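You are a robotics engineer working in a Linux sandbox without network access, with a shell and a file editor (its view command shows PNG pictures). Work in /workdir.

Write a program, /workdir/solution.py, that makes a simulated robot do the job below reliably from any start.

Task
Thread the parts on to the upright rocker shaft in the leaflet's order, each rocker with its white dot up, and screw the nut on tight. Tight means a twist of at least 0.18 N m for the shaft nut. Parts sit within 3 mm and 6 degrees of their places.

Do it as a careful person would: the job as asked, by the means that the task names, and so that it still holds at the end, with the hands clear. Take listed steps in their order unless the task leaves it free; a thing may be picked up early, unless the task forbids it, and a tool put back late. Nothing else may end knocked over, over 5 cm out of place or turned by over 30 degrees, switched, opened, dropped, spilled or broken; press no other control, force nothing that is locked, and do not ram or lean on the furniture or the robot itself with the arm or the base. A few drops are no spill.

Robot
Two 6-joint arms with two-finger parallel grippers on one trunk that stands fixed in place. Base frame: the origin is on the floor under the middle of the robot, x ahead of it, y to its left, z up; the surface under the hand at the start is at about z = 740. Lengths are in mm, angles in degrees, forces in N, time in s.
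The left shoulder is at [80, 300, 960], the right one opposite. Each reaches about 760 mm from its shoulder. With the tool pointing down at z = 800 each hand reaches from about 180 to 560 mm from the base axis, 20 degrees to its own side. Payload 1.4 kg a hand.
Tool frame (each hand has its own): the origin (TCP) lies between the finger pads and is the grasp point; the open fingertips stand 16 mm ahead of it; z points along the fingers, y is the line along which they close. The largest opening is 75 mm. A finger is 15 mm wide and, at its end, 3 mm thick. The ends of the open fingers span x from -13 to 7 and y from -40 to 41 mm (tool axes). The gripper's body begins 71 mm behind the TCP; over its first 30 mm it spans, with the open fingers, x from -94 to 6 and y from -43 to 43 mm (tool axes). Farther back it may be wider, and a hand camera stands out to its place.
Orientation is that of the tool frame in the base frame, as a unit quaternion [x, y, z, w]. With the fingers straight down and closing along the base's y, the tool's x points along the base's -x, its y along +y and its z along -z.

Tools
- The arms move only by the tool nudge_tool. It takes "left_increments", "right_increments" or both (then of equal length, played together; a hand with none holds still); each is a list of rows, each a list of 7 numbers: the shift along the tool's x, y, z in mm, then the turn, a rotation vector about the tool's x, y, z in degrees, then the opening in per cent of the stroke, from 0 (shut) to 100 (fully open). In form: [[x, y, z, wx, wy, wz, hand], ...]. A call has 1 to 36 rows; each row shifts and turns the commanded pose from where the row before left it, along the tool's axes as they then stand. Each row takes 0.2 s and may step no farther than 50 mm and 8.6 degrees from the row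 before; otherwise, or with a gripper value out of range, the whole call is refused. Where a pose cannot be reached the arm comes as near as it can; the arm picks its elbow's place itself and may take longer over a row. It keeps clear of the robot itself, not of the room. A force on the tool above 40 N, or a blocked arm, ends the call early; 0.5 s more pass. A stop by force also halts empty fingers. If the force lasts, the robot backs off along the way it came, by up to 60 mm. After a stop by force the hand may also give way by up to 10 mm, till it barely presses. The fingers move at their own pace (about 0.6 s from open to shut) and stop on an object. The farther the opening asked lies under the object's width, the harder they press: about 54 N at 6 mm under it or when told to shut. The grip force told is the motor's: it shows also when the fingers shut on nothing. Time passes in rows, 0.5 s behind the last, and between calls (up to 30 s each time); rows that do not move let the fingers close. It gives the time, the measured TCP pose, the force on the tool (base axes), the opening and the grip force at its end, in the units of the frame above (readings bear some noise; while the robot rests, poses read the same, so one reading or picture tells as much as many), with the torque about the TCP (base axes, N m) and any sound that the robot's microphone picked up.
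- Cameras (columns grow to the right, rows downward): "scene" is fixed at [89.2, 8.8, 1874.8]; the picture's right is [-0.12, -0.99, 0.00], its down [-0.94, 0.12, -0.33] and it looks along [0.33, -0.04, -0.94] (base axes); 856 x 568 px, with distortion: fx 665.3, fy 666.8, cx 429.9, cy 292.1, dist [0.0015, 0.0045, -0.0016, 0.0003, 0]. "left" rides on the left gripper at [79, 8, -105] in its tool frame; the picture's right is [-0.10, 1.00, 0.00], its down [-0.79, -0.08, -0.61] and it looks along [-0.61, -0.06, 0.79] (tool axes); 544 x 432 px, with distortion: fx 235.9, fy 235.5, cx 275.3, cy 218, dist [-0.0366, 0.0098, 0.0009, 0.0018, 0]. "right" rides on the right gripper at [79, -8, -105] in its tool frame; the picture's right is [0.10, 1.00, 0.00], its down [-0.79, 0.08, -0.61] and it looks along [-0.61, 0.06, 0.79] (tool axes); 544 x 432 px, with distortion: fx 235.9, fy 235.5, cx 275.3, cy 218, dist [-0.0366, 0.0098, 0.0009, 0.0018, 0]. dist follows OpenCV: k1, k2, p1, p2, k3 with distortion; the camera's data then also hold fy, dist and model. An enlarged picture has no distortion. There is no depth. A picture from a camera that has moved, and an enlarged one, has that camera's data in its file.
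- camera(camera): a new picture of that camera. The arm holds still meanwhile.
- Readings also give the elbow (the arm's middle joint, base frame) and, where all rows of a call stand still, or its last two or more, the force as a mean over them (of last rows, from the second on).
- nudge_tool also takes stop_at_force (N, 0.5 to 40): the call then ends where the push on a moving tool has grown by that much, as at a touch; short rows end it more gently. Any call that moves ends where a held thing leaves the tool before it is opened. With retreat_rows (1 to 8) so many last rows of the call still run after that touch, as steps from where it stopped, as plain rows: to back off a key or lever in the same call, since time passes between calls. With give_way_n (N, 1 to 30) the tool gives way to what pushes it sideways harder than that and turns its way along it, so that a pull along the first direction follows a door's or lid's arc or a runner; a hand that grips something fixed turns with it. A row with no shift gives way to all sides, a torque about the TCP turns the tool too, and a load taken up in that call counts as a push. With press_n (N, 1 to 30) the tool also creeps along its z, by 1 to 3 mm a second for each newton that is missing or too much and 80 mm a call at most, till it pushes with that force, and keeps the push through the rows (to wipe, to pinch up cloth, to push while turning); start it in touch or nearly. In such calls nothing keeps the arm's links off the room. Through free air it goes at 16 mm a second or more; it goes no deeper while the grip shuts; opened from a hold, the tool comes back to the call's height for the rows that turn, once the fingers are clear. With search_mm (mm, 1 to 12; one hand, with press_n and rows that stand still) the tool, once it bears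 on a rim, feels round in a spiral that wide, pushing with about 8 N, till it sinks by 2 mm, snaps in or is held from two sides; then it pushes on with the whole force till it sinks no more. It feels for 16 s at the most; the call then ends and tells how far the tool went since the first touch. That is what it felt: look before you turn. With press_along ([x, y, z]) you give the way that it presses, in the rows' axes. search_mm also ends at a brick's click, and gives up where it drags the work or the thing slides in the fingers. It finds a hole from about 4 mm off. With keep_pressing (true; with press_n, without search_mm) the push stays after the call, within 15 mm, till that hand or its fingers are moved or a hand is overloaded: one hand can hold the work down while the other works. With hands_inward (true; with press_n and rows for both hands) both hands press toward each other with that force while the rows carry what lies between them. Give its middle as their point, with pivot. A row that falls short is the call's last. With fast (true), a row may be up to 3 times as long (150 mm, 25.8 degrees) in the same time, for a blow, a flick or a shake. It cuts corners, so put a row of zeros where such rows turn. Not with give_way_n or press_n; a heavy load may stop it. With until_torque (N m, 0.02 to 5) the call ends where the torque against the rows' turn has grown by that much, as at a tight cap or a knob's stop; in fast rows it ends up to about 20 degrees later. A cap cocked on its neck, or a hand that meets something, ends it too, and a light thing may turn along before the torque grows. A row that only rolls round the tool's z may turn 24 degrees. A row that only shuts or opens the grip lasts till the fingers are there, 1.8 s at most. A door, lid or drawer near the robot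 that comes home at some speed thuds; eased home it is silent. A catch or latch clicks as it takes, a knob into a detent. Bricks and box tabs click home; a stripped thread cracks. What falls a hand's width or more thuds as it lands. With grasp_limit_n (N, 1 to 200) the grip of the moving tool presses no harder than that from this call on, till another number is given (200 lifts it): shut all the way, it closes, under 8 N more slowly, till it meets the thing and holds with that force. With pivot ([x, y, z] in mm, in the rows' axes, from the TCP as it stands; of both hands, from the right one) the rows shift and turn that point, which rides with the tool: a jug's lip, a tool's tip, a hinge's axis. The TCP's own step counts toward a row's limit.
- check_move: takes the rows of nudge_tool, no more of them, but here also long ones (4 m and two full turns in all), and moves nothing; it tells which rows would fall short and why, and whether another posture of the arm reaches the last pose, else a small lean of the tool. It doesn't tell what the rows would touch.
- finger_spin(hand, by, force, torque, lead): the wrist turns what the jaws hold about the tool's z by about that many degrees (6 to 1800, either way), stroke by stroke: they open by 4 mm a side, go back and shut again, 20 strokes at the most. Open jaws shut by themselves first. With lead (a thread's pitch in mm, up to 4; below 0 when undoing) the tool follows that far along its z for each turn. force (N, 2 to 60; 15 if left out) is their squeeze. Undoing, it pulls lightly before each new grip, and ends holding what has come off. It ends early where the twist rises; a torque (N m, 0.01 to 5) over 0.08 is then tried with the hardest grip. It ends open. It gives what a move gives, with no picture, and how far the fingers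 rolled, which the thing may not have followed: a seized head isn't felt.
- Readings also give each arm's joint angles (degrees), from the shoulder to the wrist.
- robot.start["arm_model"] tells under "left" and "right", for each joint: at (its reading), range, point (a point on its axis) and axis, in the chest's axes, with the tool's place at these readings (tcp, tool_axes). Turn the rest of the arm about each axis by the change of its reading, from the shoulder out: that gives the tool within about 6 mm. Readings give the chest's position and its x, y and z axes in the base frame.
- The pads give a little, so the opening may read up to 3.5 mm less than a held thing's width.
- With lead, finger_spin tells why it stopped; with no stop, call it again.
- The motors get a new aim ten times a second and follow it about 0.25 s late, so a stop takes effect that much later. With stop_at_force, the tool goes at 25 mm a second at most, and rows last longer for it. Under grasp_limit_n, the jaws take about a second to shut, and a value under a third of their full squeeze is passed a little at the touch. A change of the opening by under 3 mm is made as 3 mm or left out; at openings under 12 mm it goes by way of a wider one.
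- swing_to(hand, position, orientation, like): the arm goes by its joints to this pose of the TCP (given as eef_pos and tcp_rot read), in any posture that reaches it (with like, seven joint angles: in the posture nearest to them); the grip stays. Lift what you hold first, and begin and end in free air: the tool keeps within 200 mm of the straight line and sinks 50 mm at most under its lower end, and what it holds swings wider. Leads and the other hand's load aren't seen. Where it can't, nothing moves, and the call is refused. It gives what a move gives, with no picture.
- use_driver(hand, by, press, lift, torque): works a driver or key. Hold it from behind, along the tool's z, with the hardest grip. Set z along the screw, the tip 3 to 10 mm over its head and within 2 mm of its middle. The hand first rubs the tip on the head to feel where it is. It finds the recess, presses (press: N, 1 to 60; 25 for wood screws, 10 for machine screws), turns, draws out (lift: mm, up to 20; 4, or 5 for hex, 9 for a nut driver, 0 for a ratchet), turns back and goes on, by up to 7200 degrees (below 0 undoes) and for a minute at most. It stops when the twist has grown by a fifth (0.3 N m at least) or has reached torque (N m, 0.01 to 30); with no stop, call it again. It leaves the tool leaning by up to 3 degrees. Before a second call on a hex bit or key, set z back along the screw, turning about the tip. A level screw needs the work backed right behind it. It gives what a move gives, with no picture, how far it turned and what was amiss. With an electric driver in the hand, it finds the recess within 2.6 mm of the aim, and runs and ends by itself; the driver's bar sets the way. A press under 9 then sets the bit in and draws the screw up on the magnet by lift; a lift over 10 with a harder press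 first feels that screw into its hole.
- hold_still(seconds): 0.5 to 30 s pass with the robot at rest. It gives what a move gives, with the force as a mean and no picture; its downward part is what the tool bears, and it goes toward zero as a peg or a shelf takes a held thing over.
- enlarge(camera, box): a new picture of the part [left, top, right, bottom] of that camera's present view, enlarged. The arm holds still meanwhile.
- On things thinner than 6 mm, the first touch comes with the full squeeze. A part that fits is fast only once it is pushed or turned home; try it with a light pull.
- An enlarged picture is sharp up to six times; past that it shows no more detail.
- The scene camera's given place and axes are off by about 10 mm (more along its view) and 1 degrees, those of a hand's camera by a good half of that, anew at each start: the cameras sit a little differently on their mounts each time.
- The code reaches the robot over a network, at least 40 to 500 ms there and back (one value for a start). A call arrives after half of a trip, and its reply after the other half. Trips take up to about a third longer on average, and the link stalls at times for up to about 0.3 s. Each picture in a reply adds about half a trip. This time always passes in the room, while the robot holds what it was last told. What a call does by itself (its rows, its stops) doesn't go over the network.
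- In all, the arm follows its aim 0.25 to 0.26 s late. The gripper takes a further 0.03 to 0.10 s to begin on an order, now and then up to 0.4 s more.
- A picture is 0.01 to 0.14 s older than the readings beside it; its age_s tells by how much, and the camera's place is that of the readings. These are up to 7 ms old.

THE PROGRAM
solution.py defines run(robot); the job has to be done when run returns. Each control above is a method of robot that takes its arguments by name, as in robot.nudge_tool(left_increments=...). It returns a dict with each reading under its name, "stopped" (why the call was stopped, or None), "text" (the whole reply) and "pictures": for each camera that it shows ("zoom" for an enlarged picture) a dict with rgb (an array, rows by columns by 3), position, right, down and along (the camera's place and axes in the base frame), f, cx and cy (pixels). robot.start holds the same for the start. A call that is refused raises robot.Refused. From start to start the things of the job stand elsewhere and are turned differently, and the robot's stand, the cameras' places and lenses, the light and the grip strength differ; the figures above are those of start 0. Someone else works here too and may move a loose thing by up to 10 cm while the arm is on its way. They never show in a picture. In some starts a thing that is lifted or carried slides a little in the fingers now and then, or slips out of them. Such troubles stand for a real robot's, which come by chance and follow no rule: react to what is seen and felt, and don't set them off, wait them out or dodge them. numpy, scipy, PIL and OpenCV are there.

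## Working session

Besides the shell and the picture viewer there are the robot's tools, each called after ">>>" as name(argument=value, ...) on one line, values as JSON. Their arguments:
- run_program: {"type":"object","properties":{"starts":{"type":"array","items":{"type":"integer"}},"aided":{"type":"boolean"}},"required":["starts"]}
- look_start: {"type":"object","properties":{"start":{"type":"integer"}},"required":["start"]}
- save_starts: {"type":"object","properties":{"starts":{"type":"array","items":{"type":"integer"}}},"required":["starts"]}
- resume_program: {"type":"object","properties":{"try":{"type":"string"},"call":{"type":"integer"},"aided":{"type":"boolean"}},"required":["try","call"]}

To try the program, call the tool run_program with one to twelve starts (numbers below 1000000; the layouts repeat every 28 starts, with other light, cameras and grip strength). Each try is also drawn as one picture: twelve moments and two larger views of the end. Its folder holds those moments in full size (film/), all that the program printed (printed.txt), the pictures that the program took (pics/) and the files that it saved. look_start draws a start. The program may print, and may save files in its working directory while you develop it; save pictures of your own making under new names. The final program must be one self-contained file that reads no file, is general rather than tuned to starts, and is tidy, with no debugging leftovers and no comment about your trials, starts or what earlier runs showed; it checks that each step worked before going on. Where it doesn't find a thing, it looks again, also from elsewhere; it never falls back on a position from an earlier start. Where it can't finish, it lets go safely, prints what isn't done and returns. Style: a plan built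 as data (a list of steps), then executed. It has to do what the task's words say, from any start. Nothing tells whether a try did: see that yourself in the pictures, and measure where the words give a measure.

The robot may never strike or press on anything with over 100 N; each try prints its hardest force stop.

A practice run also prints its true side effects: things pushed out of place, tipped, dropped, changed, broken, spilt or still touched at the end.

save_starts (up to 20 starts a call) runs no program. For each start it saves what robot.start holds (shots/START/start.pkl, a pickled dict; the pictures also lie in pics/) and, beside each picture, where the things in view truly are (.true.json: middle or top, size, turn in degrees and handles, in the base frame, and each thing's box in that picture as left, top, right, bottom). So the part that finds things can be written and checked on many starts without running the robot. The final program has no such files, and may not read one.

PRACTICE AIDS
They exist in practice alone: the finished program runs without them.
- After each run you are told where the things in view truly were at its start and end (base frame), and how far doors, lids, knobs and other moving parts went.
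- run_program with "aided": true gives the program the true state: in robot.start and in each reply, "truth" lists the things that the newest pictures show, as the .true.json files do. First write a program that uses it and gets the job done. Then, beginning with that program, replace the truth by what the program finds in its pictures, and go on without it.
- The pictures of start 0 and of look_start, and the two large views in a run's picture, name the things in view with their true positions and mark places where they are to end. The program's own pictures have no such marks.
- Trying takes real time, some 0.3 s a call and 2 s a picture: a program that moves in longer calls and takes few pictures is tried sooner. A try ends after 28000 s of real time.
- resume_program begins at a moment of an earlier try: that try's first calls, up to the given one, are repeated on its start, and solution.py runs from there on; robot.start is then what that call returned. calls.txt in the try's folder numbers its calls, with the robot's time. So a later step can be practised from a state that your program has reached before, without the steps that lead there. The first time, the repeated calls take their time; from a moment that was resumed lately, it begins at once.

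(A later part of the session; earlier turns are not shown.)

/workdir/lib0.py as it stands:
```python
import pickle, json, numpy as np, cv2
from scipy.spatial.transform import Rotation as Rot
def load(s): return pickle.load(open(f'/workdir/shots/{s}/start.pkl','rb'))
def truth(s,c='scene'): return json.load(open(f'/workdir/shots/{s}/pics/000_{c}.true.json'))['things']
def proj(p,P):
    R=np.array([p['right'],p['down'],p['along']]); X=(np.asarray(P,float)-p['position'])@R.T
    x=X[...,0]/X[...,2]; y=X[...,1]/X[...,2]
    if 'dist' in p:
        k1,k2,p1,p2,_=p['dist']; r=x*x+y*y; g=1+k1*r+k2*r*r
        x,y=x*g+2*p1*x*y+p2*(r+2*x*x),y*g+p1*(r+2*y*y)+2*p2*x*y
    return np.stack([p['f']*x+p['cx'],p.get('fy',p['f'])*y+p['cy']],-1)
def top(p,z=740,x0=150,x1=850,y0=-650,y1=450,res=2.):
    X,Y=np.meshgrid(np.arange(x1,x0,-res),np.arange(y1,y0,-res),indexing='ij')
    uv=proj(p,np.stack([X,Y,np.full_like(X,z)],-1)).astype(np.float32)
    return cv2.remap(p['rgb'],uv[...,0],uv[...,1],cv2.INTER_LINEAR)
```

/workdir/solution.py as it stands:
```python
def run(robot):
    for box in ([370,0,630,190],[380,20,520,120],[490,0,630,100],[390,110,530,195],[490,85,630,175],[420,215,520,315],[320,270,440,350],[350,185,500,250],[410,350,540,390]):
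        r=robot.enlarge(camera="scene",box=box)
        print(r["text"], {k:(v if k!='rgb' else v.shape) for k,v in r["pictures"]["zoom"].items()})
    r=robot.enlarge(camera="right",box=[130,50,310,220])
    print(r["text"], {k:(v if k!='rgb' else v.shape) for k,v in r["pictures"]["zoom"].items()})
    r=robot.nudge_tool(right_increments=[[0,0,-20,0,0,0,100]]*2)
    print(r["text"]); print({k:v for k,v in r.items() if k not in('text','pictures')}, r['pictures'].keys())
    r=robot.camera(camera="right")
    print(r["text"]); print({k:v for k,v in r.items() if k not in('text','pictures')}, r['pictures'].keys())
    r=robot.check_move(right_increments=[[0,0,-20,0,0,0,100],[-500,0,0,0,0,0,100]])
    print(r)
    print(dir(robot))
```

View /workdir/view/a.png

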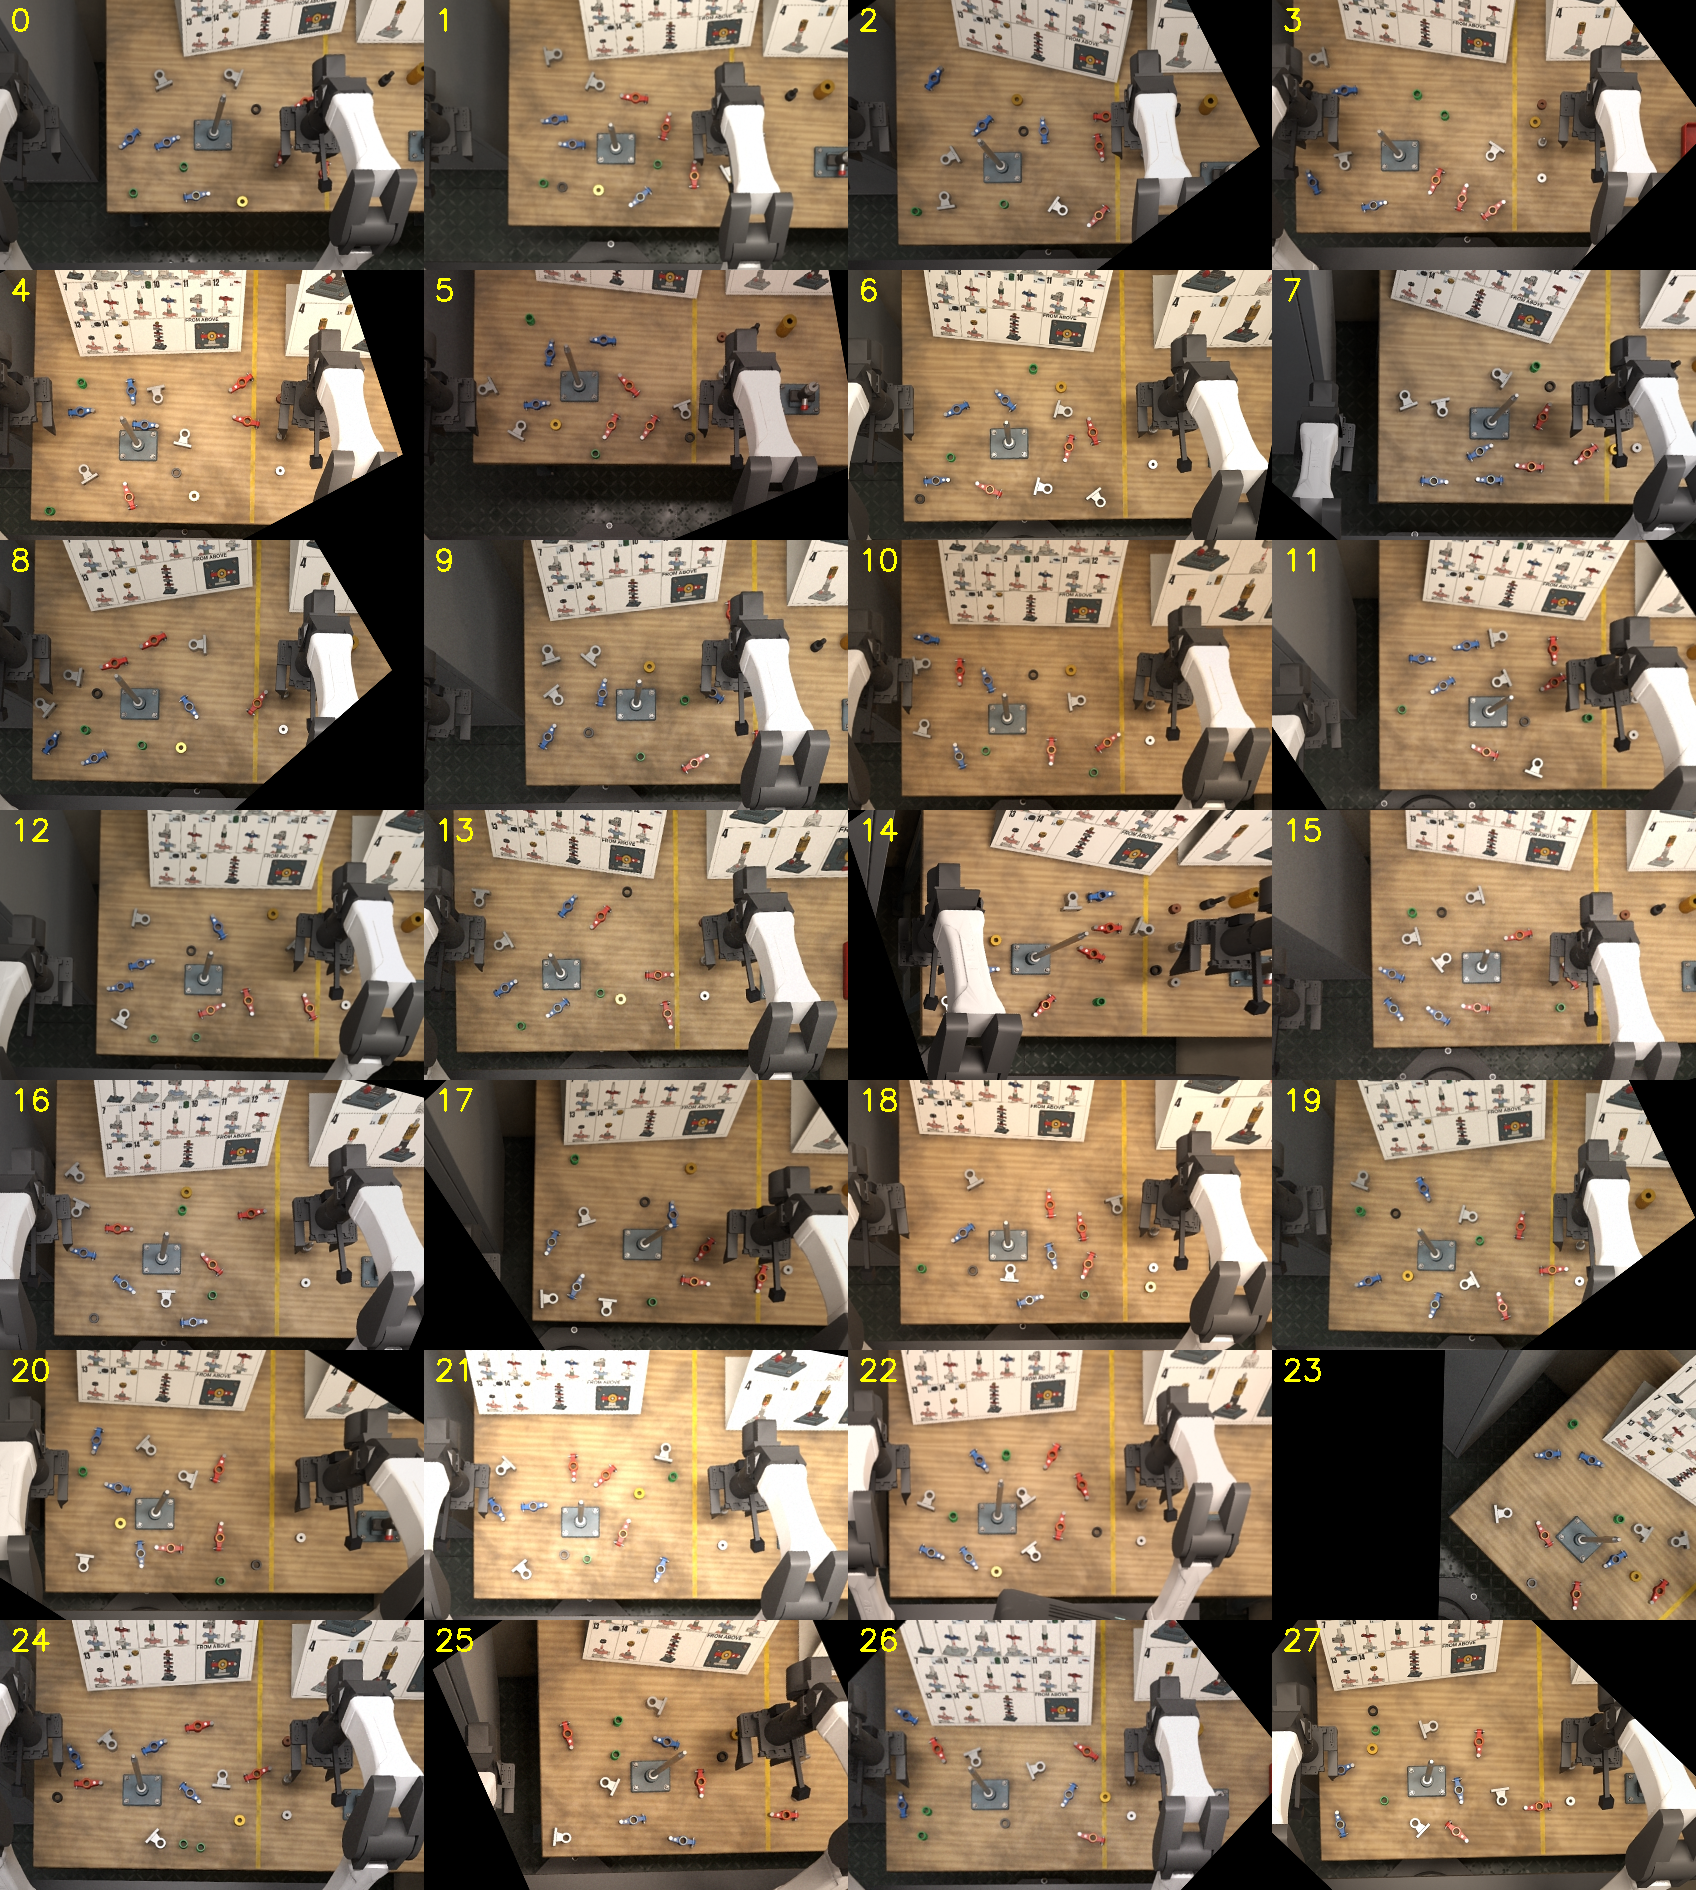

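```bash
cd /workdir; cat > kin0.py <<'E'
import numpy as np
from lib0 import *
def Rz(a): return Rot.from_euler('z',a,degrees=True).as_matrix()
def Ry(a): return Rot.from_euler('y',a,degrees=True).as_matrix()
def tool(psi,th): return Rz(psi)@Ry(-th)@np.diag([-1.,1,-1])
def fk(m,q):
    R=np.eye(3); t=np.zeros(3); pts=[]
    for a,p,ax,qq in zip(m['at'],m['point'],m['axis'],q):
        pts.append(R@np.array(p)+t)
        if not any(ax): continue
        r=Rot.from_rotvec(np.array(ax)/np.linalg.norm(ax)*np.radians(qq-a)).as_matrix(); p=np.array(p)
        t=t+R@(p-r@p); R=R@r
    return R@np.array(m['tcp'])+t, R@np.array(m['tool_axes']).T, pts
def ik(side,p,R):
    # side +1 left; returns j1,j2,j4,j5,j6,j7 margins
    W=p+R@np.array([-43.9,0,-166.2])-np.array([60,300*side,960])
    a1=np.arctan2(W[1],W[0]); e=np.array([np.cos(a1),np.sin(a1),0]); n=np.array([-e[1],e[0],0]); z=R[:,2]
    a=np.cross(z,n); a/=np.linalg.norm(a); up=np.cross(a,n)
    J=W+74*up; r=J@e-20; h=J[2]; d=np.hypot(r,h); L1,L2=264.,252.3
    if d>L1+L2: return None
    el=np.arctan2(h,r); A=el+np.arccos((L1*L1+d*d-L2*L2)/(2*L1*d)); B=el-np.arccos((L2*L2+d*d-L1*L1)/(2*L2*d))
    A,B=np.degrees([A,B]); pit=np.degrees(np.arctan2(a[2],a@e))
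    j2=90-A; j4=A-B+13.75; j5=B-pit+76.2
    j6=90+side*np.degrees(np.arcsin(z@n))
    j7=np.degrees(np.arctan2(-R[:,0]@np.cross(-z,a),-R[:,0]@a))*side
    return np.array([-side*np.degrees(a1),j2,j4,j5,j6,j7])
LO=np.array([-148,-88,2,-88,2,-118]);HI=np.array([173,118,175,88,178,118])
if __name__=='__main__':
    d=load(0)
    for side,k in((1,'left'),(-1,'right')):
        m=d['arm_model'][k]
        for q in (m['at'],[20,40,0,70,30,60,50],[-30,60,0,40,10,120,-80]):
            p,R,_=fk(m,q); print(q, ik(side,p+[0,0,960],R).round(1))
    for z in (757,955,995):
        print('z',z,'radial range by tilt (rows) and relative heading (cols)')
        for th in (0,10,20,30,35,40,45,50,55,60,75,90):
            row=[]
            for de in (0,30,45,60,75,90,110):
                ok=[]
                for r in range(100,800,5):
                    q=ik(1,np.array([60+r,300,z]),tool(de,th))
                    if q is not None and (q>LO+3).all() and (q<HI-3).all() and q[2]>25: ok.append(r)
                row.append(f'{ok[0]}-{ok[-1]}' if ok else '   -   ')
            print(th,*row,sep='\t')
E
python3 kin0.py
```

```text
[-0.27, 26.74, 0.0, 93.29, 59.89, 90.33, -0.35] [-0.3 26.7 93.4 59.8 90.3 -0.3]
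[20, 40, 0, 70, 30, 60, 50] [20.  40.  70.  29.9 60.  50. ]
[-30, 60, 0, 40, 10, 120, -80] [-30.  60.  40.  10. 120. -80.]
[0.34, 26.83, 0.0, 93.36, 59.91, 90.38, -0.21] [ 0.3 26.8 93.4 59.8 90.4 -0.2]
[20, 40, 0, 70, 30, 60, 50] [20.  40.  70.1 29.9 60.  50. ]
[-30, 60, 0, 40, 10, 120, -80] [-30.   60.   40.    9.9 120.  -80. ]
z 757 radial range by tilt (rows) and relative heading (cols)
0	100-485	100-490	100-500	100-505	100-515	105-530	120-545
10	110-530	110-530	110-530	110-530	110-530	110-530	110-530
20	155-570	145-565	140-560	130-550	120-540	105-530	225-515
30	200-615	185-600	165-590	140-570	110-550	115-525	   -   
35	220-635	200-620	175-600	135-580	100-550	160-520	   -   
40	240-650	215-635	185-615	125-585	125-555	205-515	   -   
45	260-670	230-650	190-630	115-595	150-555	265-510	   -   
50	275-685	245-665	195-640	135-605	185-555	335-505	   -   
55	290-700	255-680	190-655	155-610	215-555	415-495	   -   
60	330-715	265-695	140-665	175-620	255-555	   -   	   -   
75	475-740	410-715	190-685	250-640	400-545	   -   	   -   
90	595-745	565-720	530-685	490-645	   -   	   -   	   -   
z 955 radial range by tilt (rows) and relative heading (cols)
0	100-400	100-405	100-410	100-420	100-430	100-440	100-455
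10	100-465	100-465	100-460	100-455	100-450	100-440	115-420
20	100-515	100-510	100-500	100-490	100-465	115-435	225-375
30	100-560	100-550	100-535	100-515	120-480	145-420	   -   
35	100-585	100-570	100-550	115-525	130-485	160-410	   -   
40	100-610	100-590	110-570	125-535	145-490	205-395	   -   
45	100-630	110-610	120-585	135-550	160-495	265-365	   -   
50	110-655	120-630	130-600	145-560	185-500	   -   	   -   
55	135-675	130-650	140-620	155-570	215-505	   -   	   -   
60	160-695	140-670	150-635	175-585	255-505	   -   	   -   
75	220-740	165-715	190-680	250-630	400-475	   -   	   -   
90	355-770	310-740	260-710	395-670	   -   	   -   	   -   
z 995 radial range by tilt (rows) and relative heading (cols)
0	110-340	115-345	120-350	130-360	135-370	150-380	165-395
10	100-430	100-425	100-420	115-410	135-395	155-375	200-340
20	100-490	100-485	100-470	115-450	145-415	185-365	   -   
30	100-540	100-525	110-510	130-485	165-435	240-325	   -   
35	100-565	100-550	120-530	140-500	180-440	   -   	   -   
40	100-590	110-570	125-545	150-515	195-450	   -   	   -   
45	100-615	120-590	135-565	165-525	210-455	   -   	   -   
50	100-635	130-615	145-585	175-540	230-460	   -   	   -   
55	115-660	140-635	155-600	185-555	255-460	   -   	   -   
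60	130-680	145-655	165-620	195-565	285-460	   -   	   -   
75	205-735	170-705	195-670	250-615	   -   	   -   	   -   
90	320-765	275-735	260-705	395-665	   -   	   -   	   -   /workdir/kin0.py:21: RuntimeWarning: invalid value encountered in arccos
  el=np.arctan2(h,r); A=el+np.arccos((L1*L1+d*d-L2*L2)/(2*L1*d)); B=el-np.arccos((L2*L2+d*d-L1*L1)/(2*L2*d))
```

```bash
cd /workdir; cat > base0.py <<'E'
import numpy as np, pickle
from scipy.spatial.transform import Rotation as Rot
np.set_printoptions(precision=2,suppress=True,linewidth=200)
def Rz(a): return Rot.from_euler('z',a,degrees=True).as_matrix()
def Ry(a): return Rot.from_euler('y',a,degrees=True).as_matrix()
def tool(psi,th): return Rz(psi)@Ry(-th)@np.diag([-1.,1,-1])
def rv(R): return Rot.from_matrix(R).as_rotvec(degrees=True)
def ex(v): return Rot.from_rotvec(v,degrees=True).as_matrix()
class Arm:
    def __init__(s,robot,h):
        s.robot=robot; s.h=h; s.read(robot.start); s.P=s.p.copy(); s.R=s.r.copy(); s.g=100
    def read(s,r):
        s.last=r; s.p=np.array(r[s.h+'_eef_pos']); s.r=Rot.from_quat(r[s.h+'_tcp_rot']).as_matrix()
        s.f=np.array(r[s.h+'_contact_force']); s.q=np.array(r[s.h+'_joint angles']); s.o=r[s.h+'_opening']
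    def rows(s,P,R,step=30,rot=7):
        v=rv(s.R.T@R); n=int(max(1,np.ceil(np.linalg.norm(P-s.P)/step),np.ceil(np.linalg.norm(v)/rot)))
        d=(P-s.P)/n; out=[]
        for i in range(n):
            out.append([*map(float,s.R.T@d),*map(float,v/n),s.g]); s.P=s.P+d; s.R=s.R@ex(v/n)
        return out
    def send(s,rows,**k):
        for i in range(0,len(rows),36):
            r=s.robot.nudge_tool(**{s.h+'_increments':rows[i:i+36]},**k); s.read(r)
            if r['stopped']: print('STOP',r['stopped']); break
        return r
    def go(s,P,R=None,step=30,rot=7,wait=0,**k):
        return s.send(s.rows(np.array(P,float),s.R if R is None else R,step,rot)+[[0]*6+[s.g]]*wait,**k)
    def grip(s,g,**k):
        s.g=g; return s.send([[0]*6+[g]],**k)
    def say(s,t=''):
        print(t,'t',s.last['time'],'cmd',s.P,'err',s.p-s.P,'rot',rv(s.r@s.R.T),'F',s.f,'o',s.o)
def proj(p,P):
    R=np.array([p['right'],p['down'],p['along']]); X=(np.asarray(P,float)-p['position'])@R.T
    return np.stack([p['f']*X[...,0]/X[...,2]+p['cx'],p['f']*X[...,1]/X[...,2]+p['cy']],-1)
def zoom(robot,P,w):
    u,v=proj(robot.start['pictures']['scene'],P)
    return robot.enlarge(camera='scene',box=[int(max(0,u-w)),int(max(0,v-w*.66)),int(min(856,u+w)),int(min(568,v+w*.66))])['pictures']['zoom']
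E
cat > exp.py <<'E'
def run(robot):
    a=Arm(robot,'right'); a.say()
    a.go([400,-300,1050]); a.say()
    R=tool(10,70)
    a.go([560,-200,1150],R); a.say()
    for i in range(2): a.go(a.P); a.say('zero')
    zoom(robot,a.p-80*a.r[:,2],130)
    a.go(a.P,R@Rz(90)); a.say()
    zoom(robot,a.p-80*a.r[:,2],130)
    a.grip(30)
    a.go(a.P,R@Rz(0)); a.say()
    zoom(robot,a.p-80*a.r[:,2],130)
    a.go(a.P,R@Rz(-90)); a.say()
    zoom(robot,a.p-80*a.r[:,2],130)
    a.go(a.P,R@Rz(0)); a.say()
    a.go([450,-200,900],tool(15,30)); a.say()
    robot.camera(camera='right')
    P=a.P.copy()
    for ax in range(3):
        for k in (1,2,3,4,6,8,7,6,5,4,2,0,-2,0):
            a.go(P+np.eye(3)[ax]*k); print(ax,k,a.p-P,rv(a.r@a.R.T),a.f,a.q)
    for i in range(2):
        r=robot.hold_still(seconds=3); a.read(r); a.say('still')
    a.grip(0); robot.camera(camera='right')
    a.grip(60); robot.camera(camera='right')
    a.grip(100); robot.camera(camera='right')
E
cat base0.py exp.py > solution.py
```

```text
(no output)
```

>>> run_program(starts=[2])

```text
start 2: the program ran to its end; ended at 79 s after 65 calls; force stops 0; side effects: none; picture: runs/005_start2/film.png
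truly, at the start (base frame, mm): inlet rocker middle [512.0, 92.0, 747.0], turned 135.0 degrees; shaft pedestal middle [320.0, 188.0, 749.0], turned -82.0 degrees; exhaust rocker middle [274.0, -207.0, 747.0], turned 136.0 degrees; spacer spring middle [309.0, 36.0, 750.0], turned -92.0 degrees; inlet rocker middle [639.0, 214.0, 747.0], turned -34.0 degrees; shaft pedestal middle [296.0, -109.0, 749.0], turned 145.0 degrees; exhaust rocker middle [454.0, -214.0, 747.0], turned -167.0 degrees; spacer spring middle [291.0, 265.0, 750.0], turned -9.0 degrees; inlet rocker middle [500.0, -68.0, 747.0], turned 6.0 degrees; shaft pedestal middle [429.0, 177.0, 749.0], turned 31.0 degrees; exhaust rocker middle [534.0, -235.0, 747.0], turned -89.0 degrees; end collar middle [500.0, -15.0, 744.0], turned -62.0 degrees; shaft nut middle [579.0, 0.0, 747.0], turned -127.0 degrees; new nozzle middle [435.0, -330.0, 767.0], turned 90.0 degrees; new spacer middle [345.0, -330.0, 746.0], turned 90.0 degrees; rusty spacer middle [535.0, -330.0, 746.0], turned 90.0 degrees
truly, at the end (base frame, mm): inlet rocker middle [512.0, 92.0, 747.0], turned 135.0 degrees; shaft pedestal middle [320.0, 188.0, 749.0], turned -82.0 degrees; exhaust rocker middle [274.0, -207.0, 747.0], turned 136.0 degrees; spacer spring middle [309.0, 36.0, 750.0], turned -92.0 degrees; inlet rocker middle [639.0, 214.0, 747.0], turned -34.0 degrees; shaft pedestal middle [296.0, -109.0, 749.0], turned 145.0 degrees; exhaust rocker middle [454.0, -214.0, 747.0], turned -167.0 degrees; spacer spring middle [291.0, 265.0, 750.0], turned -9.0 degrees; inlet rocker middle [500.0, -68.0, 747.0], turned 6.0 degrees; shaft pedestal middle [429.0, 177.0, 749.0], turned 31.0 degrees; exhaust rocker middle [534.0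, -235.0, 747.0], turned -89.0 degrees; end collar middle [500.0, -15.0, 744.0], turned -62.0 degrees; shaft nut middle [579.0, 0.0, 747.0], turned -127.0 degrees; new nozzle middle [435.0, -330.0, 767.0], turned 90.0 degrees; rusty spacer middle [535.0, -330.0, 746.0], turned 90.0 degrees; sooty nozzle middle [545.0, -410.0, 767.0], turned 90.0 degrees
truly, parts that move: right spares cupboard door turns from 0 (shut) to 105 (open) degrees: 0 at the start, 0 to 0 on the way, 0 at the end
] [-0.07  0.07  0.32] [-1.  -0.4 -1. ] [ 15.3  17.8   0.  115.4  16.9  90.    0.1]
1 6 [ -2.2   5.6 -43. ] [-0.04  0.07  0.21] [ 0.1 -0.4 -0.7] [ 15.3  17.8   0.  115.4  16.9  90.    0. ]
1 5 [ -2.3   5.5 -42.9] [-0.04  0.07  0.21] [-0.2  0.7 -0.4] [ 15.2  17.8   0.  115.4  16.9  90.    0. ]
1 4 [ -1.9   4.4 -42.9] [-0.01  0.08  0.1 ] [ 1.3  0.2 -0.4] [ 15.1  17.8   0.  115.4  16.9  90.    0. ]
1 2 [ -1.7   3.8 -42.8] [-0.12  0.06  0.08] [ 2.4  1.3 -0.9] [ 15.   17.8   0.  115.4  16.9  90.   -0.1]
1 0 [ -1.3   1.  -42.9] [-0.2   0.05 -0.06] [ 1.6  0.6 -0.6] [ 14.6  17.8   0.  115.4  16.9  90.   -0.4]
1 -2 [ -0.6  -0.6 -43. ] [-0.2   0.05 -0.06] [ 1.7  1.3 -0.1] [ 14.3  17.8   0.  115.4  16.9  89.9  -0.6]
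1 0 [ -0.7  -0.1 -43. ] [-0.2   0.05 -0.06] [1.6 0.7 0.5] [ 14.4  17.8   0.  115.4  16.9  89.9  -0.5]
2 1 [ -0.7  -0.3 -43. ] [-0.2   0.05 -0.06] [ 1.3  0.1 -0.5] [ 14.4  17.8   0.  115.4  16.9  89.9  -0.6]
2 2 [ -0.9  -0.3 -43. ] [-0.22  0.16 -0.06] [ 0.6  1.6 -1.8] [ 14.4  17.8   0.  115.4  17.   89.9  -0.6]
2 3 [ -1.4  -0.3 -43. ] [-0.23  0.27 -0.06] [ 1.   0.2 -1.5] [ 14.4  17.7   0.  115.4  17.1  89.9  -0.6]
2 4 [ -2.3  -0.3 -43.1] [-0.28  0.41  0.04] [ 0.7  0.6 -1.6] [ 14.4  17.7   0.  115.4  17.4  89.9  -0.6]
2 6 [ -3.3  -0.4 -42.3] [-0.32  0.74  0.05] [-0.7 -0.5 -4. ] [ 14.5  17.6   0.  115.3  17.9  89.9  -0.6]
2 8 [ -3.5  -0.7 -40.5] [-0.31  0.63  0.05] [-0.2  0.1 -3.8] [ 14.4  17.4   0.  115.1  18.2  89.9  -0.6]
2 7 [ -3.5  -0.8 -40.1] [-0.32  0.74  0.05] [-0.2 -0.2 -1.6] [ 14.4  17.4   0.  115.1  18.4  89.9  -0.6]
2 6 [ -3.5  -0.7 -40.2] [-0.32  0.74  0.05] [-0.4  0.9 -1.3] [ 14.4  17.4   0.  115.1  18.4  89.9  -0.6]
2 5 [ -3.5  -0.7 -40.1] [-0.32  0.74  0.05] [ 0.1  0.  -0.5] [ 14.4  17.4   0.  115.1  18.4  89.9  -0.6]
2 4 [ -3.2  -0.6 -40.2] [-0.31  0.63  0.05] [ 0.5 -0.1  1.1] [ 14.4  17.4   0.  115.1  18.3  89.9  -0.6]
2 2 [ -2.1  -1.  -40. ] [-0.36  0.39 -0.1 ] [2.6 0.9 0.2] [ 14.3  17.4   0.  115.1  18.   89.9  -0.6]
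2 0 [ -1.   -0.1 -39.5] [-0.23  0.05  0.05] [1.8 1.2 0.4] [ 14.4  17.4   0.  115.2  17.5  89.9  -0.6]
2 -2 [ -0.1  -0.1 -39.9] [-0.08 -0.3   0.08] [0.2 0.9 0.8] [ 14.4  17.4   0.  115.3  17.1  89.9  -0.6]
2 0 [ -0.1  -0.2 -39.8] [-0.16 -0.31 -0.06] [-0.7  1.2  0.2] [ 14.4  17.4   0.  115.3  17.1  89.9  -0.6]
still t 69.7 cmd [ 450. -200.  900.] err [ -0.1  -0.2 -39.8] rot [-0.16 -0.31 -0.06] F [-1.1  0.4  0.2] o 22.0
still t 73.5 cmd [ 450. -200.  900.] err [ -0.1  -0.2 -39.8] rot [-0.16 -0.31 -0.06] F [-0.4  0.6  0.4] o 22.0
```

```bash
cd /workdir; head -42 runs/005_start2/printed.txt; ls runs/005_start2/pics; cat > mk.py <<'E'
import sys,cv2,numpy as np
# mk.py out cols scale files...
out,cols,sc=sys.argv[1],int(sys.argv[2]),float(sys.argv[3])
ims=[cv2.imread(f) for f in sys.argv[4:]]
H=max(i.shape[0] for i in ims);W=max(i.shape[1] for i in ims)
o=[]
for f,i in zip(sys.argv[4:],ims):
    i=cv2.copyMakeBorder(i,0,H-i.shape[0],0,W-i.shape[1],0); i=cv2.resize(i,None,fx=sc,fy=sc,interpolation=cv2.INTER_AREA)
    cv2.putText(i,f.split('/')[-1][:-4],(4,16),0,.5,(0,255,255),1); o.append(i)
while len(o)%cols: o.append(o[0]*0)
cv2.imwrite(out,np.vstack([np.hstack(o[i:i+cols]) for i in range(0,len(o),cols)]))
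E
python3 mk.py view/a.png 2 0.9 runs/005_start2/pics/*zoom.png
```

```text
 t 0.0 cmd [ 396.4 -299.8  885.4] err [0. 0. 0.] rot [0. 0. 0.] F [-0.3 -0.4 -0.4] o 74.9
 t 1.7 cmd [ 400. -300. 1050.] err [ -2.    0.6 -41. ] rot [-0.11 -0.23  0.  ] F [-3.9  0.8 -2.6] o 74.9
 t 4.6 cmd [ 560. -200. 1150.] err [ -0.7  -0.6 -44.7] rot [0.23 0.63 0.  ] F [ 1.3 -1.7  0.9] o 74.9
zero t 5.6 cmd [ 560. -200. 1150.] err [ -0.7  -0.6 -44.6] rot [0.23 0.63 0.  ] F [3.  0.  1.2] o 74.9
zero t 6.5 cmd [ 560. -200. 1150.] err [ -0.7  -0.6 -44.6] rot [0.23 0.63 0.  ] F [ 3.3 -1.2  1.5] o 74.9
 t 10.2 cmd [ 560. -200. 1150.] err [ -0.    1.5 -45.7] rot [-0.63  0.6   0.3 ] F [3.8 0.6 1.1] o 74.9
 t 15.3 cmd [ 560. -200. 1150.] err [ -3.   -1.4 -39.4] rot [ 0.54 -0.33 -0.12] F [-2.4 -1.3 -1.9] o 22.0
 t 19.1 cmd [ 560. -200. 1150.] err [  0.4  -0.4 -44.9] rot [ 0.2   0.79 -0.2 ] F [ 2.5 -0.3  0.5] o 22.0
 t 22.8 cmd [ 560. -200. 1150.] err [ -2.3   1.3 -38.9] rot [-0.09 -0.55 -0.  ] F [0.3 0.8 1.2] o 22.0
 t 25.6 cmd [ 450. -200.  900.] err [  3.1  -1.8 -36. ] rot [-0.18 -1.12 -0.46] F [-3.2 -1.3  0.9] o 22.0
0 1 [  2.9  -1.8 -36.8] [-0.09 -1.   -0.43] [-0.9 -0.9  0.6] [ 14.1  17.    0.  115.2  16.7  90.1  -0.6]
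0 2 [  2.6  -2.2 -37.8] [-0.1  -0.89 -0.42] [-3.2 -0.3 -0.1] [ 14.1  17.2   0.  115.2  16.8  90.1  -0.6]
0 3 [  2.1  -1.9 -39.8] [-0.18 -0.53 -0.32] [-3.6 -1.1  0.2] [ 14.1  17.5   0.  115.2  16.8  89.9  -0.6]
0 4 [  2.1  -1.9 -39.8] [-0.18 -0.53 -0.32] [-3.3 -0.9 -0.4] [ 14.1  17.5   0.  115.2  16.8  89.9  -0.6]
0 6 [  5.2  -1.5 -40. ] [-0.18 -0.53 -0.32] [-5.1 -0.9  0. ] [ 14.   18.1   0.  114.4  16.9  89.9  -0.6]
0 8 [  6.8  -1.4 -40. ] [-0.16 -0.64 -0.32] [-3.8 -1.6 -1.2] [ 14.   18.4   0.  114.1  16.9  89.9  -0.7]
0 7 [  6.7  -1.3 -39.7] [-0.16 -0.64 -0.32] [-2.1  0.7 -1. ] [ 14.   18.4   0.  114.1  17.   89.9  -0.7]
0 6 [  6.6  -0.9 -40. ] [-0.18 -0.53 -0.32] [-2.3 -1.3  0.1] [ 14.1  18.4   0.  114.1  17.   89.9  -0.6]
0 5 [  6.6  -0.9 -40. ] [-0.13 -0.64 -0.43] [ 0.1  0.2 -0.1] [ 14.1  18.4   0.  114.1  17.   89.9  -0.6]
0 4 [  6.5  -0.7 -39.9] [-0.05 -0.63 -0.29] [ 1.5  0.1 -0.8] [ 14.1  18.4   0.  114.1  17.   89.9  -0.6]
0 2 [  3.3  -1.4 -42.9] [-0.23 -0.18 -0.32] [ 3.4  0.1 -0.4] [ 14.1  18.3   0.  114.6  16.9  89.9  -0.6]
0 0 [  1.8  -1.3 -43.2] [-0.28  0.04 -0.2 ] [ 3.4  0.2 -0.8] [ 14.2  18.2   0.  115.   16.9  89.9  -0.6]
0 -2 [ -1.5  -1.4 -43.8] [-0.34  0.26 -0.09] [4.6 0.3 0.1] [ 14.3  17.8   0.  115.6  16.9  89.9  -0.6]
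0 0 [ -1.5  -1.4 -43.9] [-0.34  0.26 -0.09] [ 0.3 -0.6 -0.8] [ 14.3  17.8   0.  115.6  16.9  89.9  -0.6]
1 1 [ -1.6  -1.1 -43.9] [-0.34  0.26 -0.09] [ 0.3 -0.4 -1.2] [ 14.3  17.8   0.  115.6  16.9  89.9  -0.6]
1 2 [ -1.5  -0.1 -43.8] [-0.34  0.26 -0.09] [-0.5 -1.1 -0.7] [ 14.4  17.8   0.  115.6  16.9  90.   -0.6]
1 3 [ -2.1   0.9 -43.7] [-0.37  0.25  0.02] [-0.5 -0.9 -1. ] [ 14.6  17.8   0.  115.6  16.9  90.   -0.5]
1 4 [ -2.2   1.8 -43.9] [-0.26  0.27  0.05] [-2.7 -0.9 -1. ] [ 14.8  17.8   0.  115.6  16.9  90.   -0.4]
1 6 [ -2.9   4.5 -43.6] [-0.18  0.28  0.19] [-1.2 -1.3 -0.3] [ 15.1  17.8   0.  115.5  16.9  90.   -0.1]
1 8 [ -2.3   6.1 -43. ] [-0.09  0.18  0.33] [-0.9 -1.4 -0.7] [ 15.3  17.8   0.  115.4  16.9  90.1   0.1]
1 7 [ -2.3   6.1 -43. ] [-0.07  0.07  0.32] [-1.  -0.4 -1. ] [ 15.3  17.8   0.  115.4  16.9  90.    0.1]
1 6 [ -2.2   5.6 -43. ] [-0.04  0.07  0.21] [ 0.1 -0.4 -0.7] [ 15.3  17.8   0.  115.4  16.9  90.    0. ]
1 5 [ -2.3   5.5 -42.9] [-0.04  0.07  0.21] [-0.2  0.7 -0.4] [ 15.2  17.8   0.  115.4  16.9  90.    0. ]
1 4 [ -1.9   4.4 -42.9] [-0.01  0.08  0.1 ] [ 1.3  0.2 -0.4] [ 15.1  17.8   0.  115.4  16.9  90.    0. ]
1 2 [ -1.7   3.8 -42.8] [-0.12  0.06  0.08] [ 2.4  1.3 -0.9] [ 15.   17.8   0.  115.4  16.9  90.   -0.1]
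1 0 [ -1.3   1.  -42.9] [-0.2   0.05 -0.06] [ 1.6  0.6 -0.6] [ 14.6  17.8   0.  115.4  16.9  90.   -0.4]
1 -2 [ -0.6  -0.6 -43. ] [-0.2   0.05 -0.06] [ 1.7  1.3 -0.1] [ 14.3  17.8   0.  115.4  16.9  89.9  -0.6]
1 0 [ -0.7  -0.1 -43. ] [-0.2   0.05 -0.06] [1.6 0.7 0.5] [ 14.4  17.8   0.  115.4  16.9  89.9  -0.5]
2 1 [ -0.7  -0.3 -43. ] [-0.2   0.05 -0.06] [ 1.3  0.1 -0.5] [ 14.4  17.8   0.  115.4  16.9  89.9  -0.6]
2 2 [ -0.9  -0.3 -43. ] [-0.22  0.16 -0.06] [ 0.6  1.6 -1.8] [ 14.4  17.8   0.  115.4  17.   89.9  -0.6]
2 3 [ -1.4  -0.3 -43. ] [-0.23  0.27 -0.06] [ 1.   0.2 -1.5] [ 14.4  17.7   0.  115.4  17.1  89.9  -0.6]
2 4 [ -2.3  -0.3 -43.1] [-0.28  0.41  0.04] [ 0.7  0.6 -1.6] [ 14.4  17.7   0.  115.4  17.4  89.9  -0.6]
000_left.json
000_left.png
000_right.json
000_right.png
000_scene.json
000_scene.png
006_zoom.json
006_zoom.png
008_zoom.json
008_zoom.png
012_zoom.json
012_zoom.png
015_zoom.json
015_zoom.png
019_right.json
019_right.png
073_right.json
073_right.png
075_right.json
075_right.png
077_right.json
077_right.png
```

View /workdir/view/a.png

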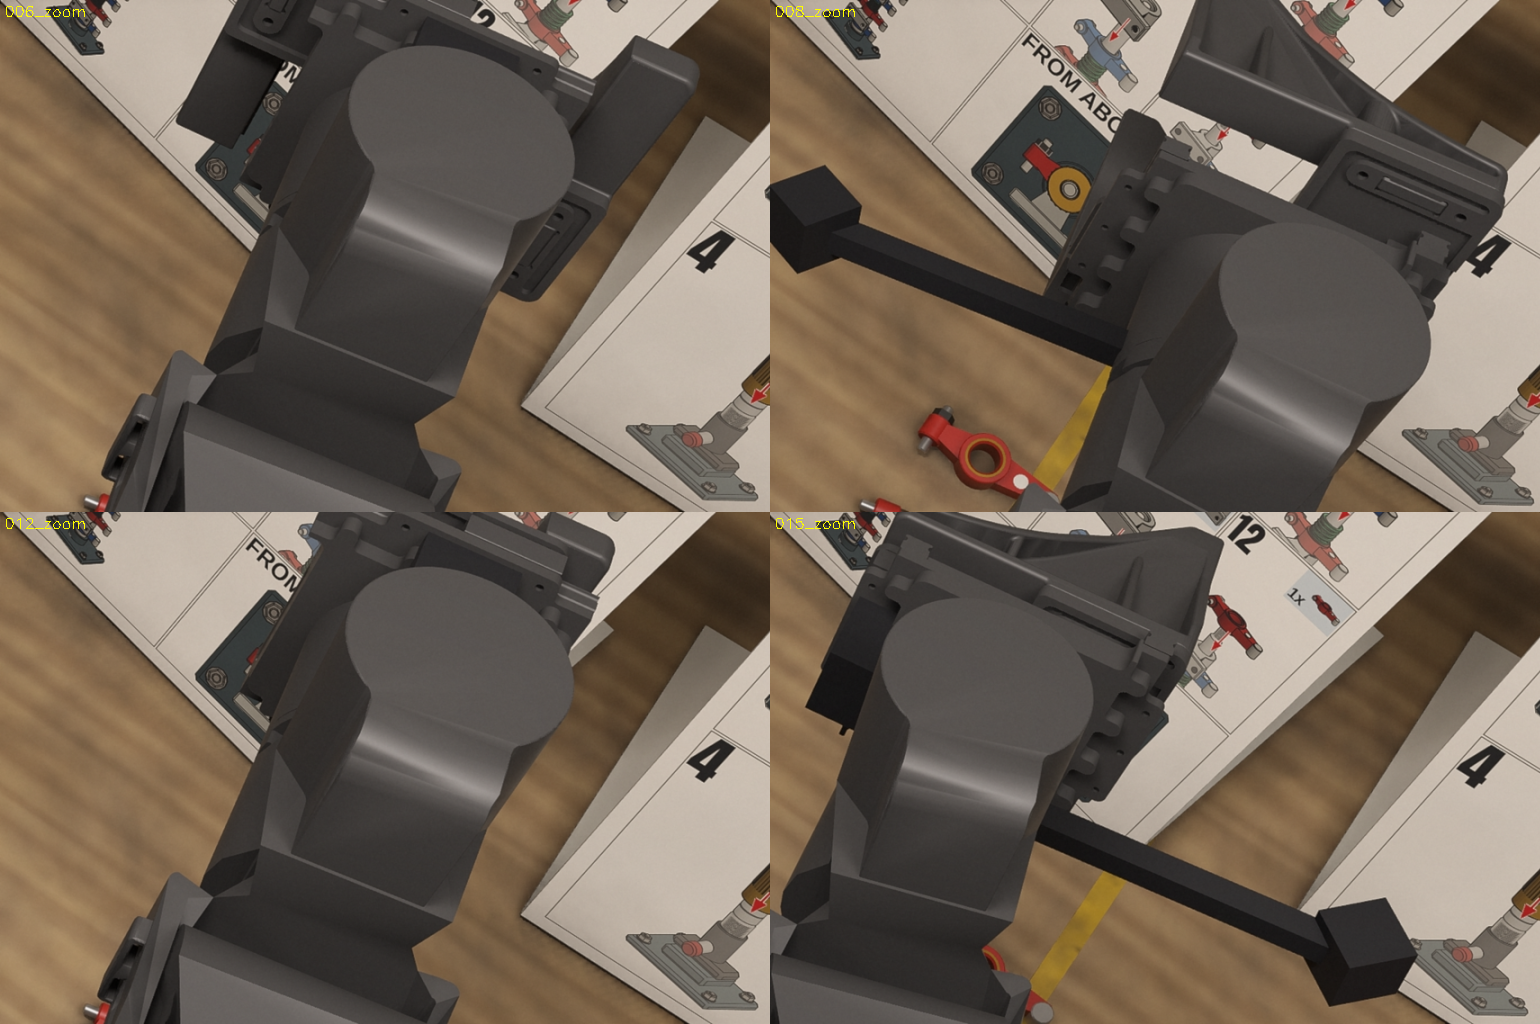

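```bash
cd /workdir; python3 mk.py view/a.png 2 1.2 runs/005_start2/pics/0{19,73,75,77}_right.png
cat > exp.py <<'E'
def hz(robot,cam,box): return robot.enlarge(camera=cam,box=box)['pictures']['zoom']
def run(robot):
    a=Arm(robot,'right'); b=Arm(robot,'left')
    a.go([380,-300,960]); b.go([380,300,960])
    b.go([380,200,1060],tool(-30,45)); b.say()
    a.go([380,-200,1060],tool(50,50)); a.say()
    b.grip(35)
    b.go([440,70,1060],tool(-35,40)); b.say()
    a.go([350,-110,1040],tool(57,60)); a.say()
    for k in range(1):
        robot.camera(camera='right'); robot.camera(camera='left')
    a.go([330,-110,1130],tool(57,60)); a.say()
    robot.camera(camera='right'); robot.camera(camera='left')
    hz(robot,'right',[136,0,408,216])
    b.go([440,70,1180],tool(-80,70)); b.say()
    robot.camera(camera='right'); robot.camera(camera='left')
    hz(robot,'right',[136,0,408,216])
    for g in (0,35,60):
        b.grip(g); hz(robot,'left',[184,146,366,290])
E
cat base0.py exp.py > solution.py
```

```text
(no output)
```

View /workdir/view/a.png

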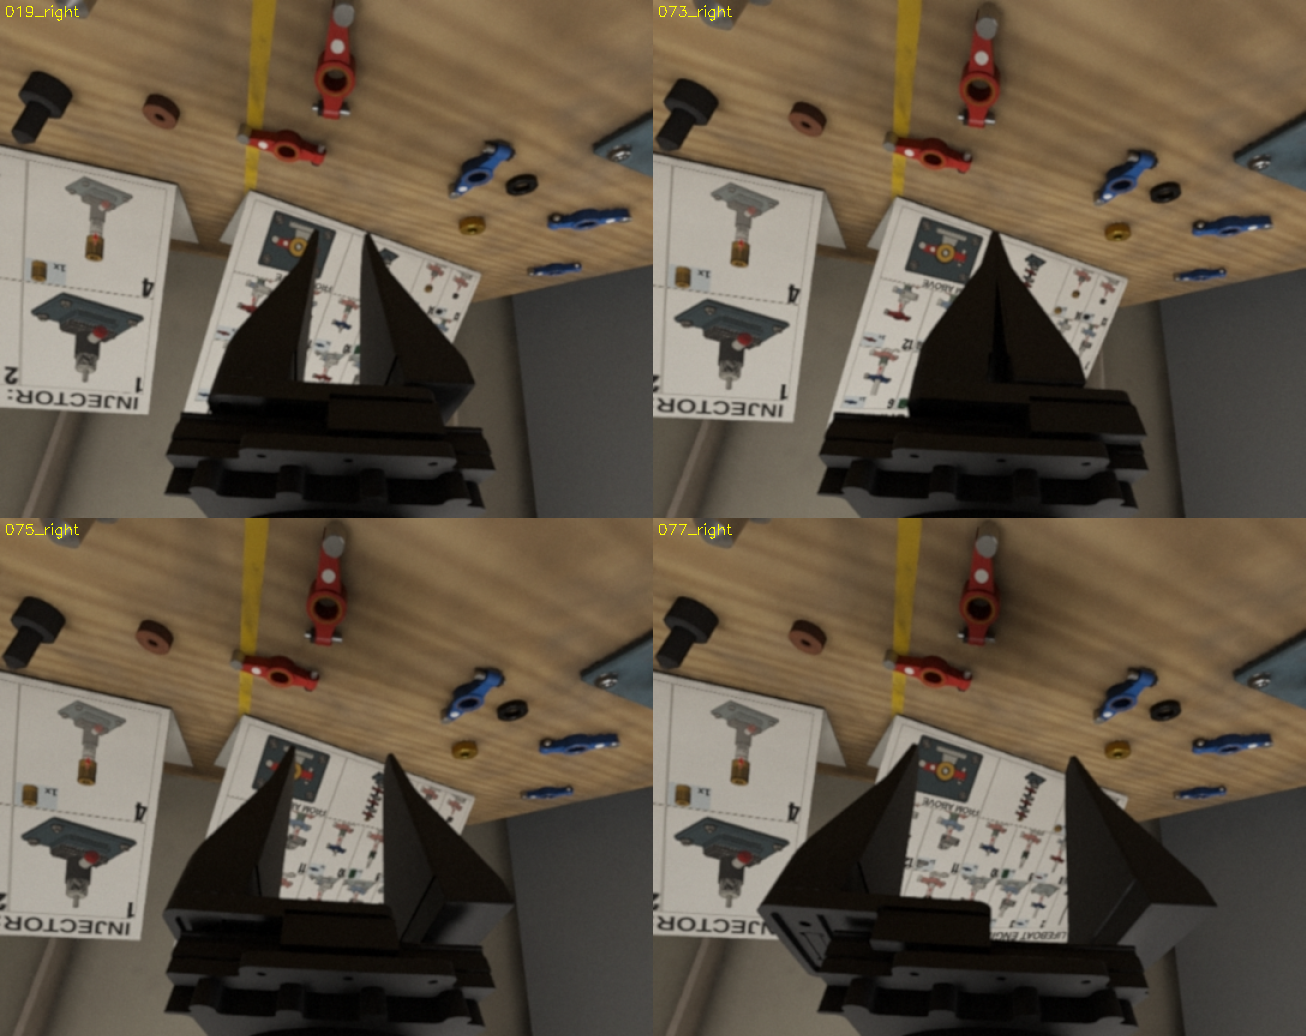

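>>> run_program(starts=[2])

```text
start 2: the program ran to its end; ended at 25 s after 23 calls; force stops 0; side effects: none; picture: runs/006_start2/film.png
truly, at the start (base frame, mm): inlet rocker middle [512.0, 92.0, 747.0], turned 135.0 degrees; shaft pedestal middle [320.0, 188.0, 749.0], turned -82.0 degrees; exhaust rocker middle [274.0, -207.0, 747.0], turned 136.0 degrees; spacer spring middle [309.0, 36.0, 750.0], turned -92.0 degrees; inlet rocker middle [639.0, 214.0, 747.0], turned -34.0 degrees; shaft pedestal middle [296.0, -109.0, 749.0], turned 145.0 degrees; exhaust rocker middle [454.0, -214.0, 747.0], turned -167.0 degrees; spacer spring middle [291.0, 265.0, 750.0], turned -9.0 degrees; inlet rocker middle [500.0, -68.0, 747.0], turned 6.0 degrees; shaft pedestal middle [429.0, 177.0, 749.0], turned 31.0 degrees; exhaust rocker middle [534.0, -235.0, 747.0], turned -89.0 degrees; end collar middle [500.0, -15.0, 744.0], turned -62.0 degrees; shaft nut middle [579.0, 0.0, 747.0], turned -127.0 degrees; new nozzle middle [435.0, -330.0, 767.0], turned 90.0 degrees; new spacer middle [345.0, -330.0, 746.0], turned 90.0 degrees; rusty spacer middle [535.0, -330.0, 746.0], turned 90.0 degrees
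truly, at the end (base frame, mm): inlet rocker middle [512.0, 92.0, 747.0], turned 135.0 degrees; shaft pedestal middle [320.0, 188.0, 749.0], turned -82.0 degrees; exhaust rocker middle [274.0, -207.0, 747.0], turned 136.0 degrees; spacer spring middle [309.0, 36.0, 750.0], turned -92.0 degrees; inlet rocker middle [639.0, 214.0, 747.0], turned -34.0 degrees; shaft pedestal middle [296.0, -109.0, 749.0], turned 145.0 degrees; spacer spring middle [291.0, 265.0, 750.0], turned -9.0 degrees; inlet rocker middle [500.0, -68.0, 747.0], turned 6.0 degrees; shaft pedestal middle [429.0, 177.0, 749.0], turned 31.0 degrees; exhaust rocker middle [534.0, -235.0, 747.0], turned -89.0 degrees; end collar middle [500.0, -15.0, 744.0], turned -62.0 degrees; shaft nut middle [579.0, 0.0, 747.0], turned -127.0 degrees; new spacer middle [345.0, -330.0, 746.0], turned 90.0 degrees; new nozzle middle [435.0, -330.0, 767.0], turned 90.0 degrees
 t 5.0 cmd [ 380.  200. 1060.] err [ 1.   1.7 -1.5] rot [0.43 0.67 0.63] F [1.7 0.  1.1] o 74.9
 t 7.9 cmd [ 380. -200. 1060.] err [ 1.1 -1.5 -0.4] rot [-0.08  0.73 -0.42] F [ 0.7 -0.9  0.5] o 74.9
 t 10.8 cmd [ 440.   70. 1060.] err [-0.5  1.5  0.1] rot [-0.17 -0.31 -0.2 ] F [-4.7  3.4 -4.2] o 25.8
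 t 12.5 cmd [ 350. -110. 1040.] err [ 0.7 -0.6  0.6] rot [0.02 0.17 0.18] F [4.8 0.9 1.9] o 74.9
 t 14.8 cmd [ 330. -110. 1130.] err [-0.3 -1.  -1.6] rot [ 0.26 -0.28  0.17] F [-2.2 -1.4 -4.1] o 74.9
 t 18.5 cmd [ 440.   70. 1180.] err [-0.4 -0.7  0.3] rot [ 0.31 -0.21  0.27] F [-6.4 -1.2 -5.9] o 25.8
```

```bash
cd /workdir; ls runs/006_start2/pics/*.png; python3 - <<'E'
import cv2,glob,numpy as np
fs=[f for f in sorted(glob.glob('runs/006_start2/pics/*.png')) if '000_' not in f]
for f in fs:
    im=cv2.imread(f); im=(255*(im/255.)**0.5).astype(np.uint8); cv2.imwrite('view/g_'+f.split('/')[-1],im[::-1,::-1])
E
python3 mk.py view/a.png 3 1 view/g_*.png; rm view/g_*
```

```text
runs/006_start2/pics/000_left.png
runs/006_start2/pics/000_right.png
runs/006_start2/pics/000_scene.png
runs/006_start2/pics/009_right.png
runs/006_start2/pics/010_left.png
runs/006_start2/pics/013_right.png
runs/006_start2/pics/014_left.png
runs/006_start2/pics/015_zoom.png
runs/006_start2/pics/018_right.png
runs/006_start2/pics/019_left.png
runs/006_start2/pics/020_zoom.png
runs/006_start2/pics/022_zoom.png
runs/006_start2/pics/024_zoom.png
runs/006_start2/pics/027_zoom.png
```

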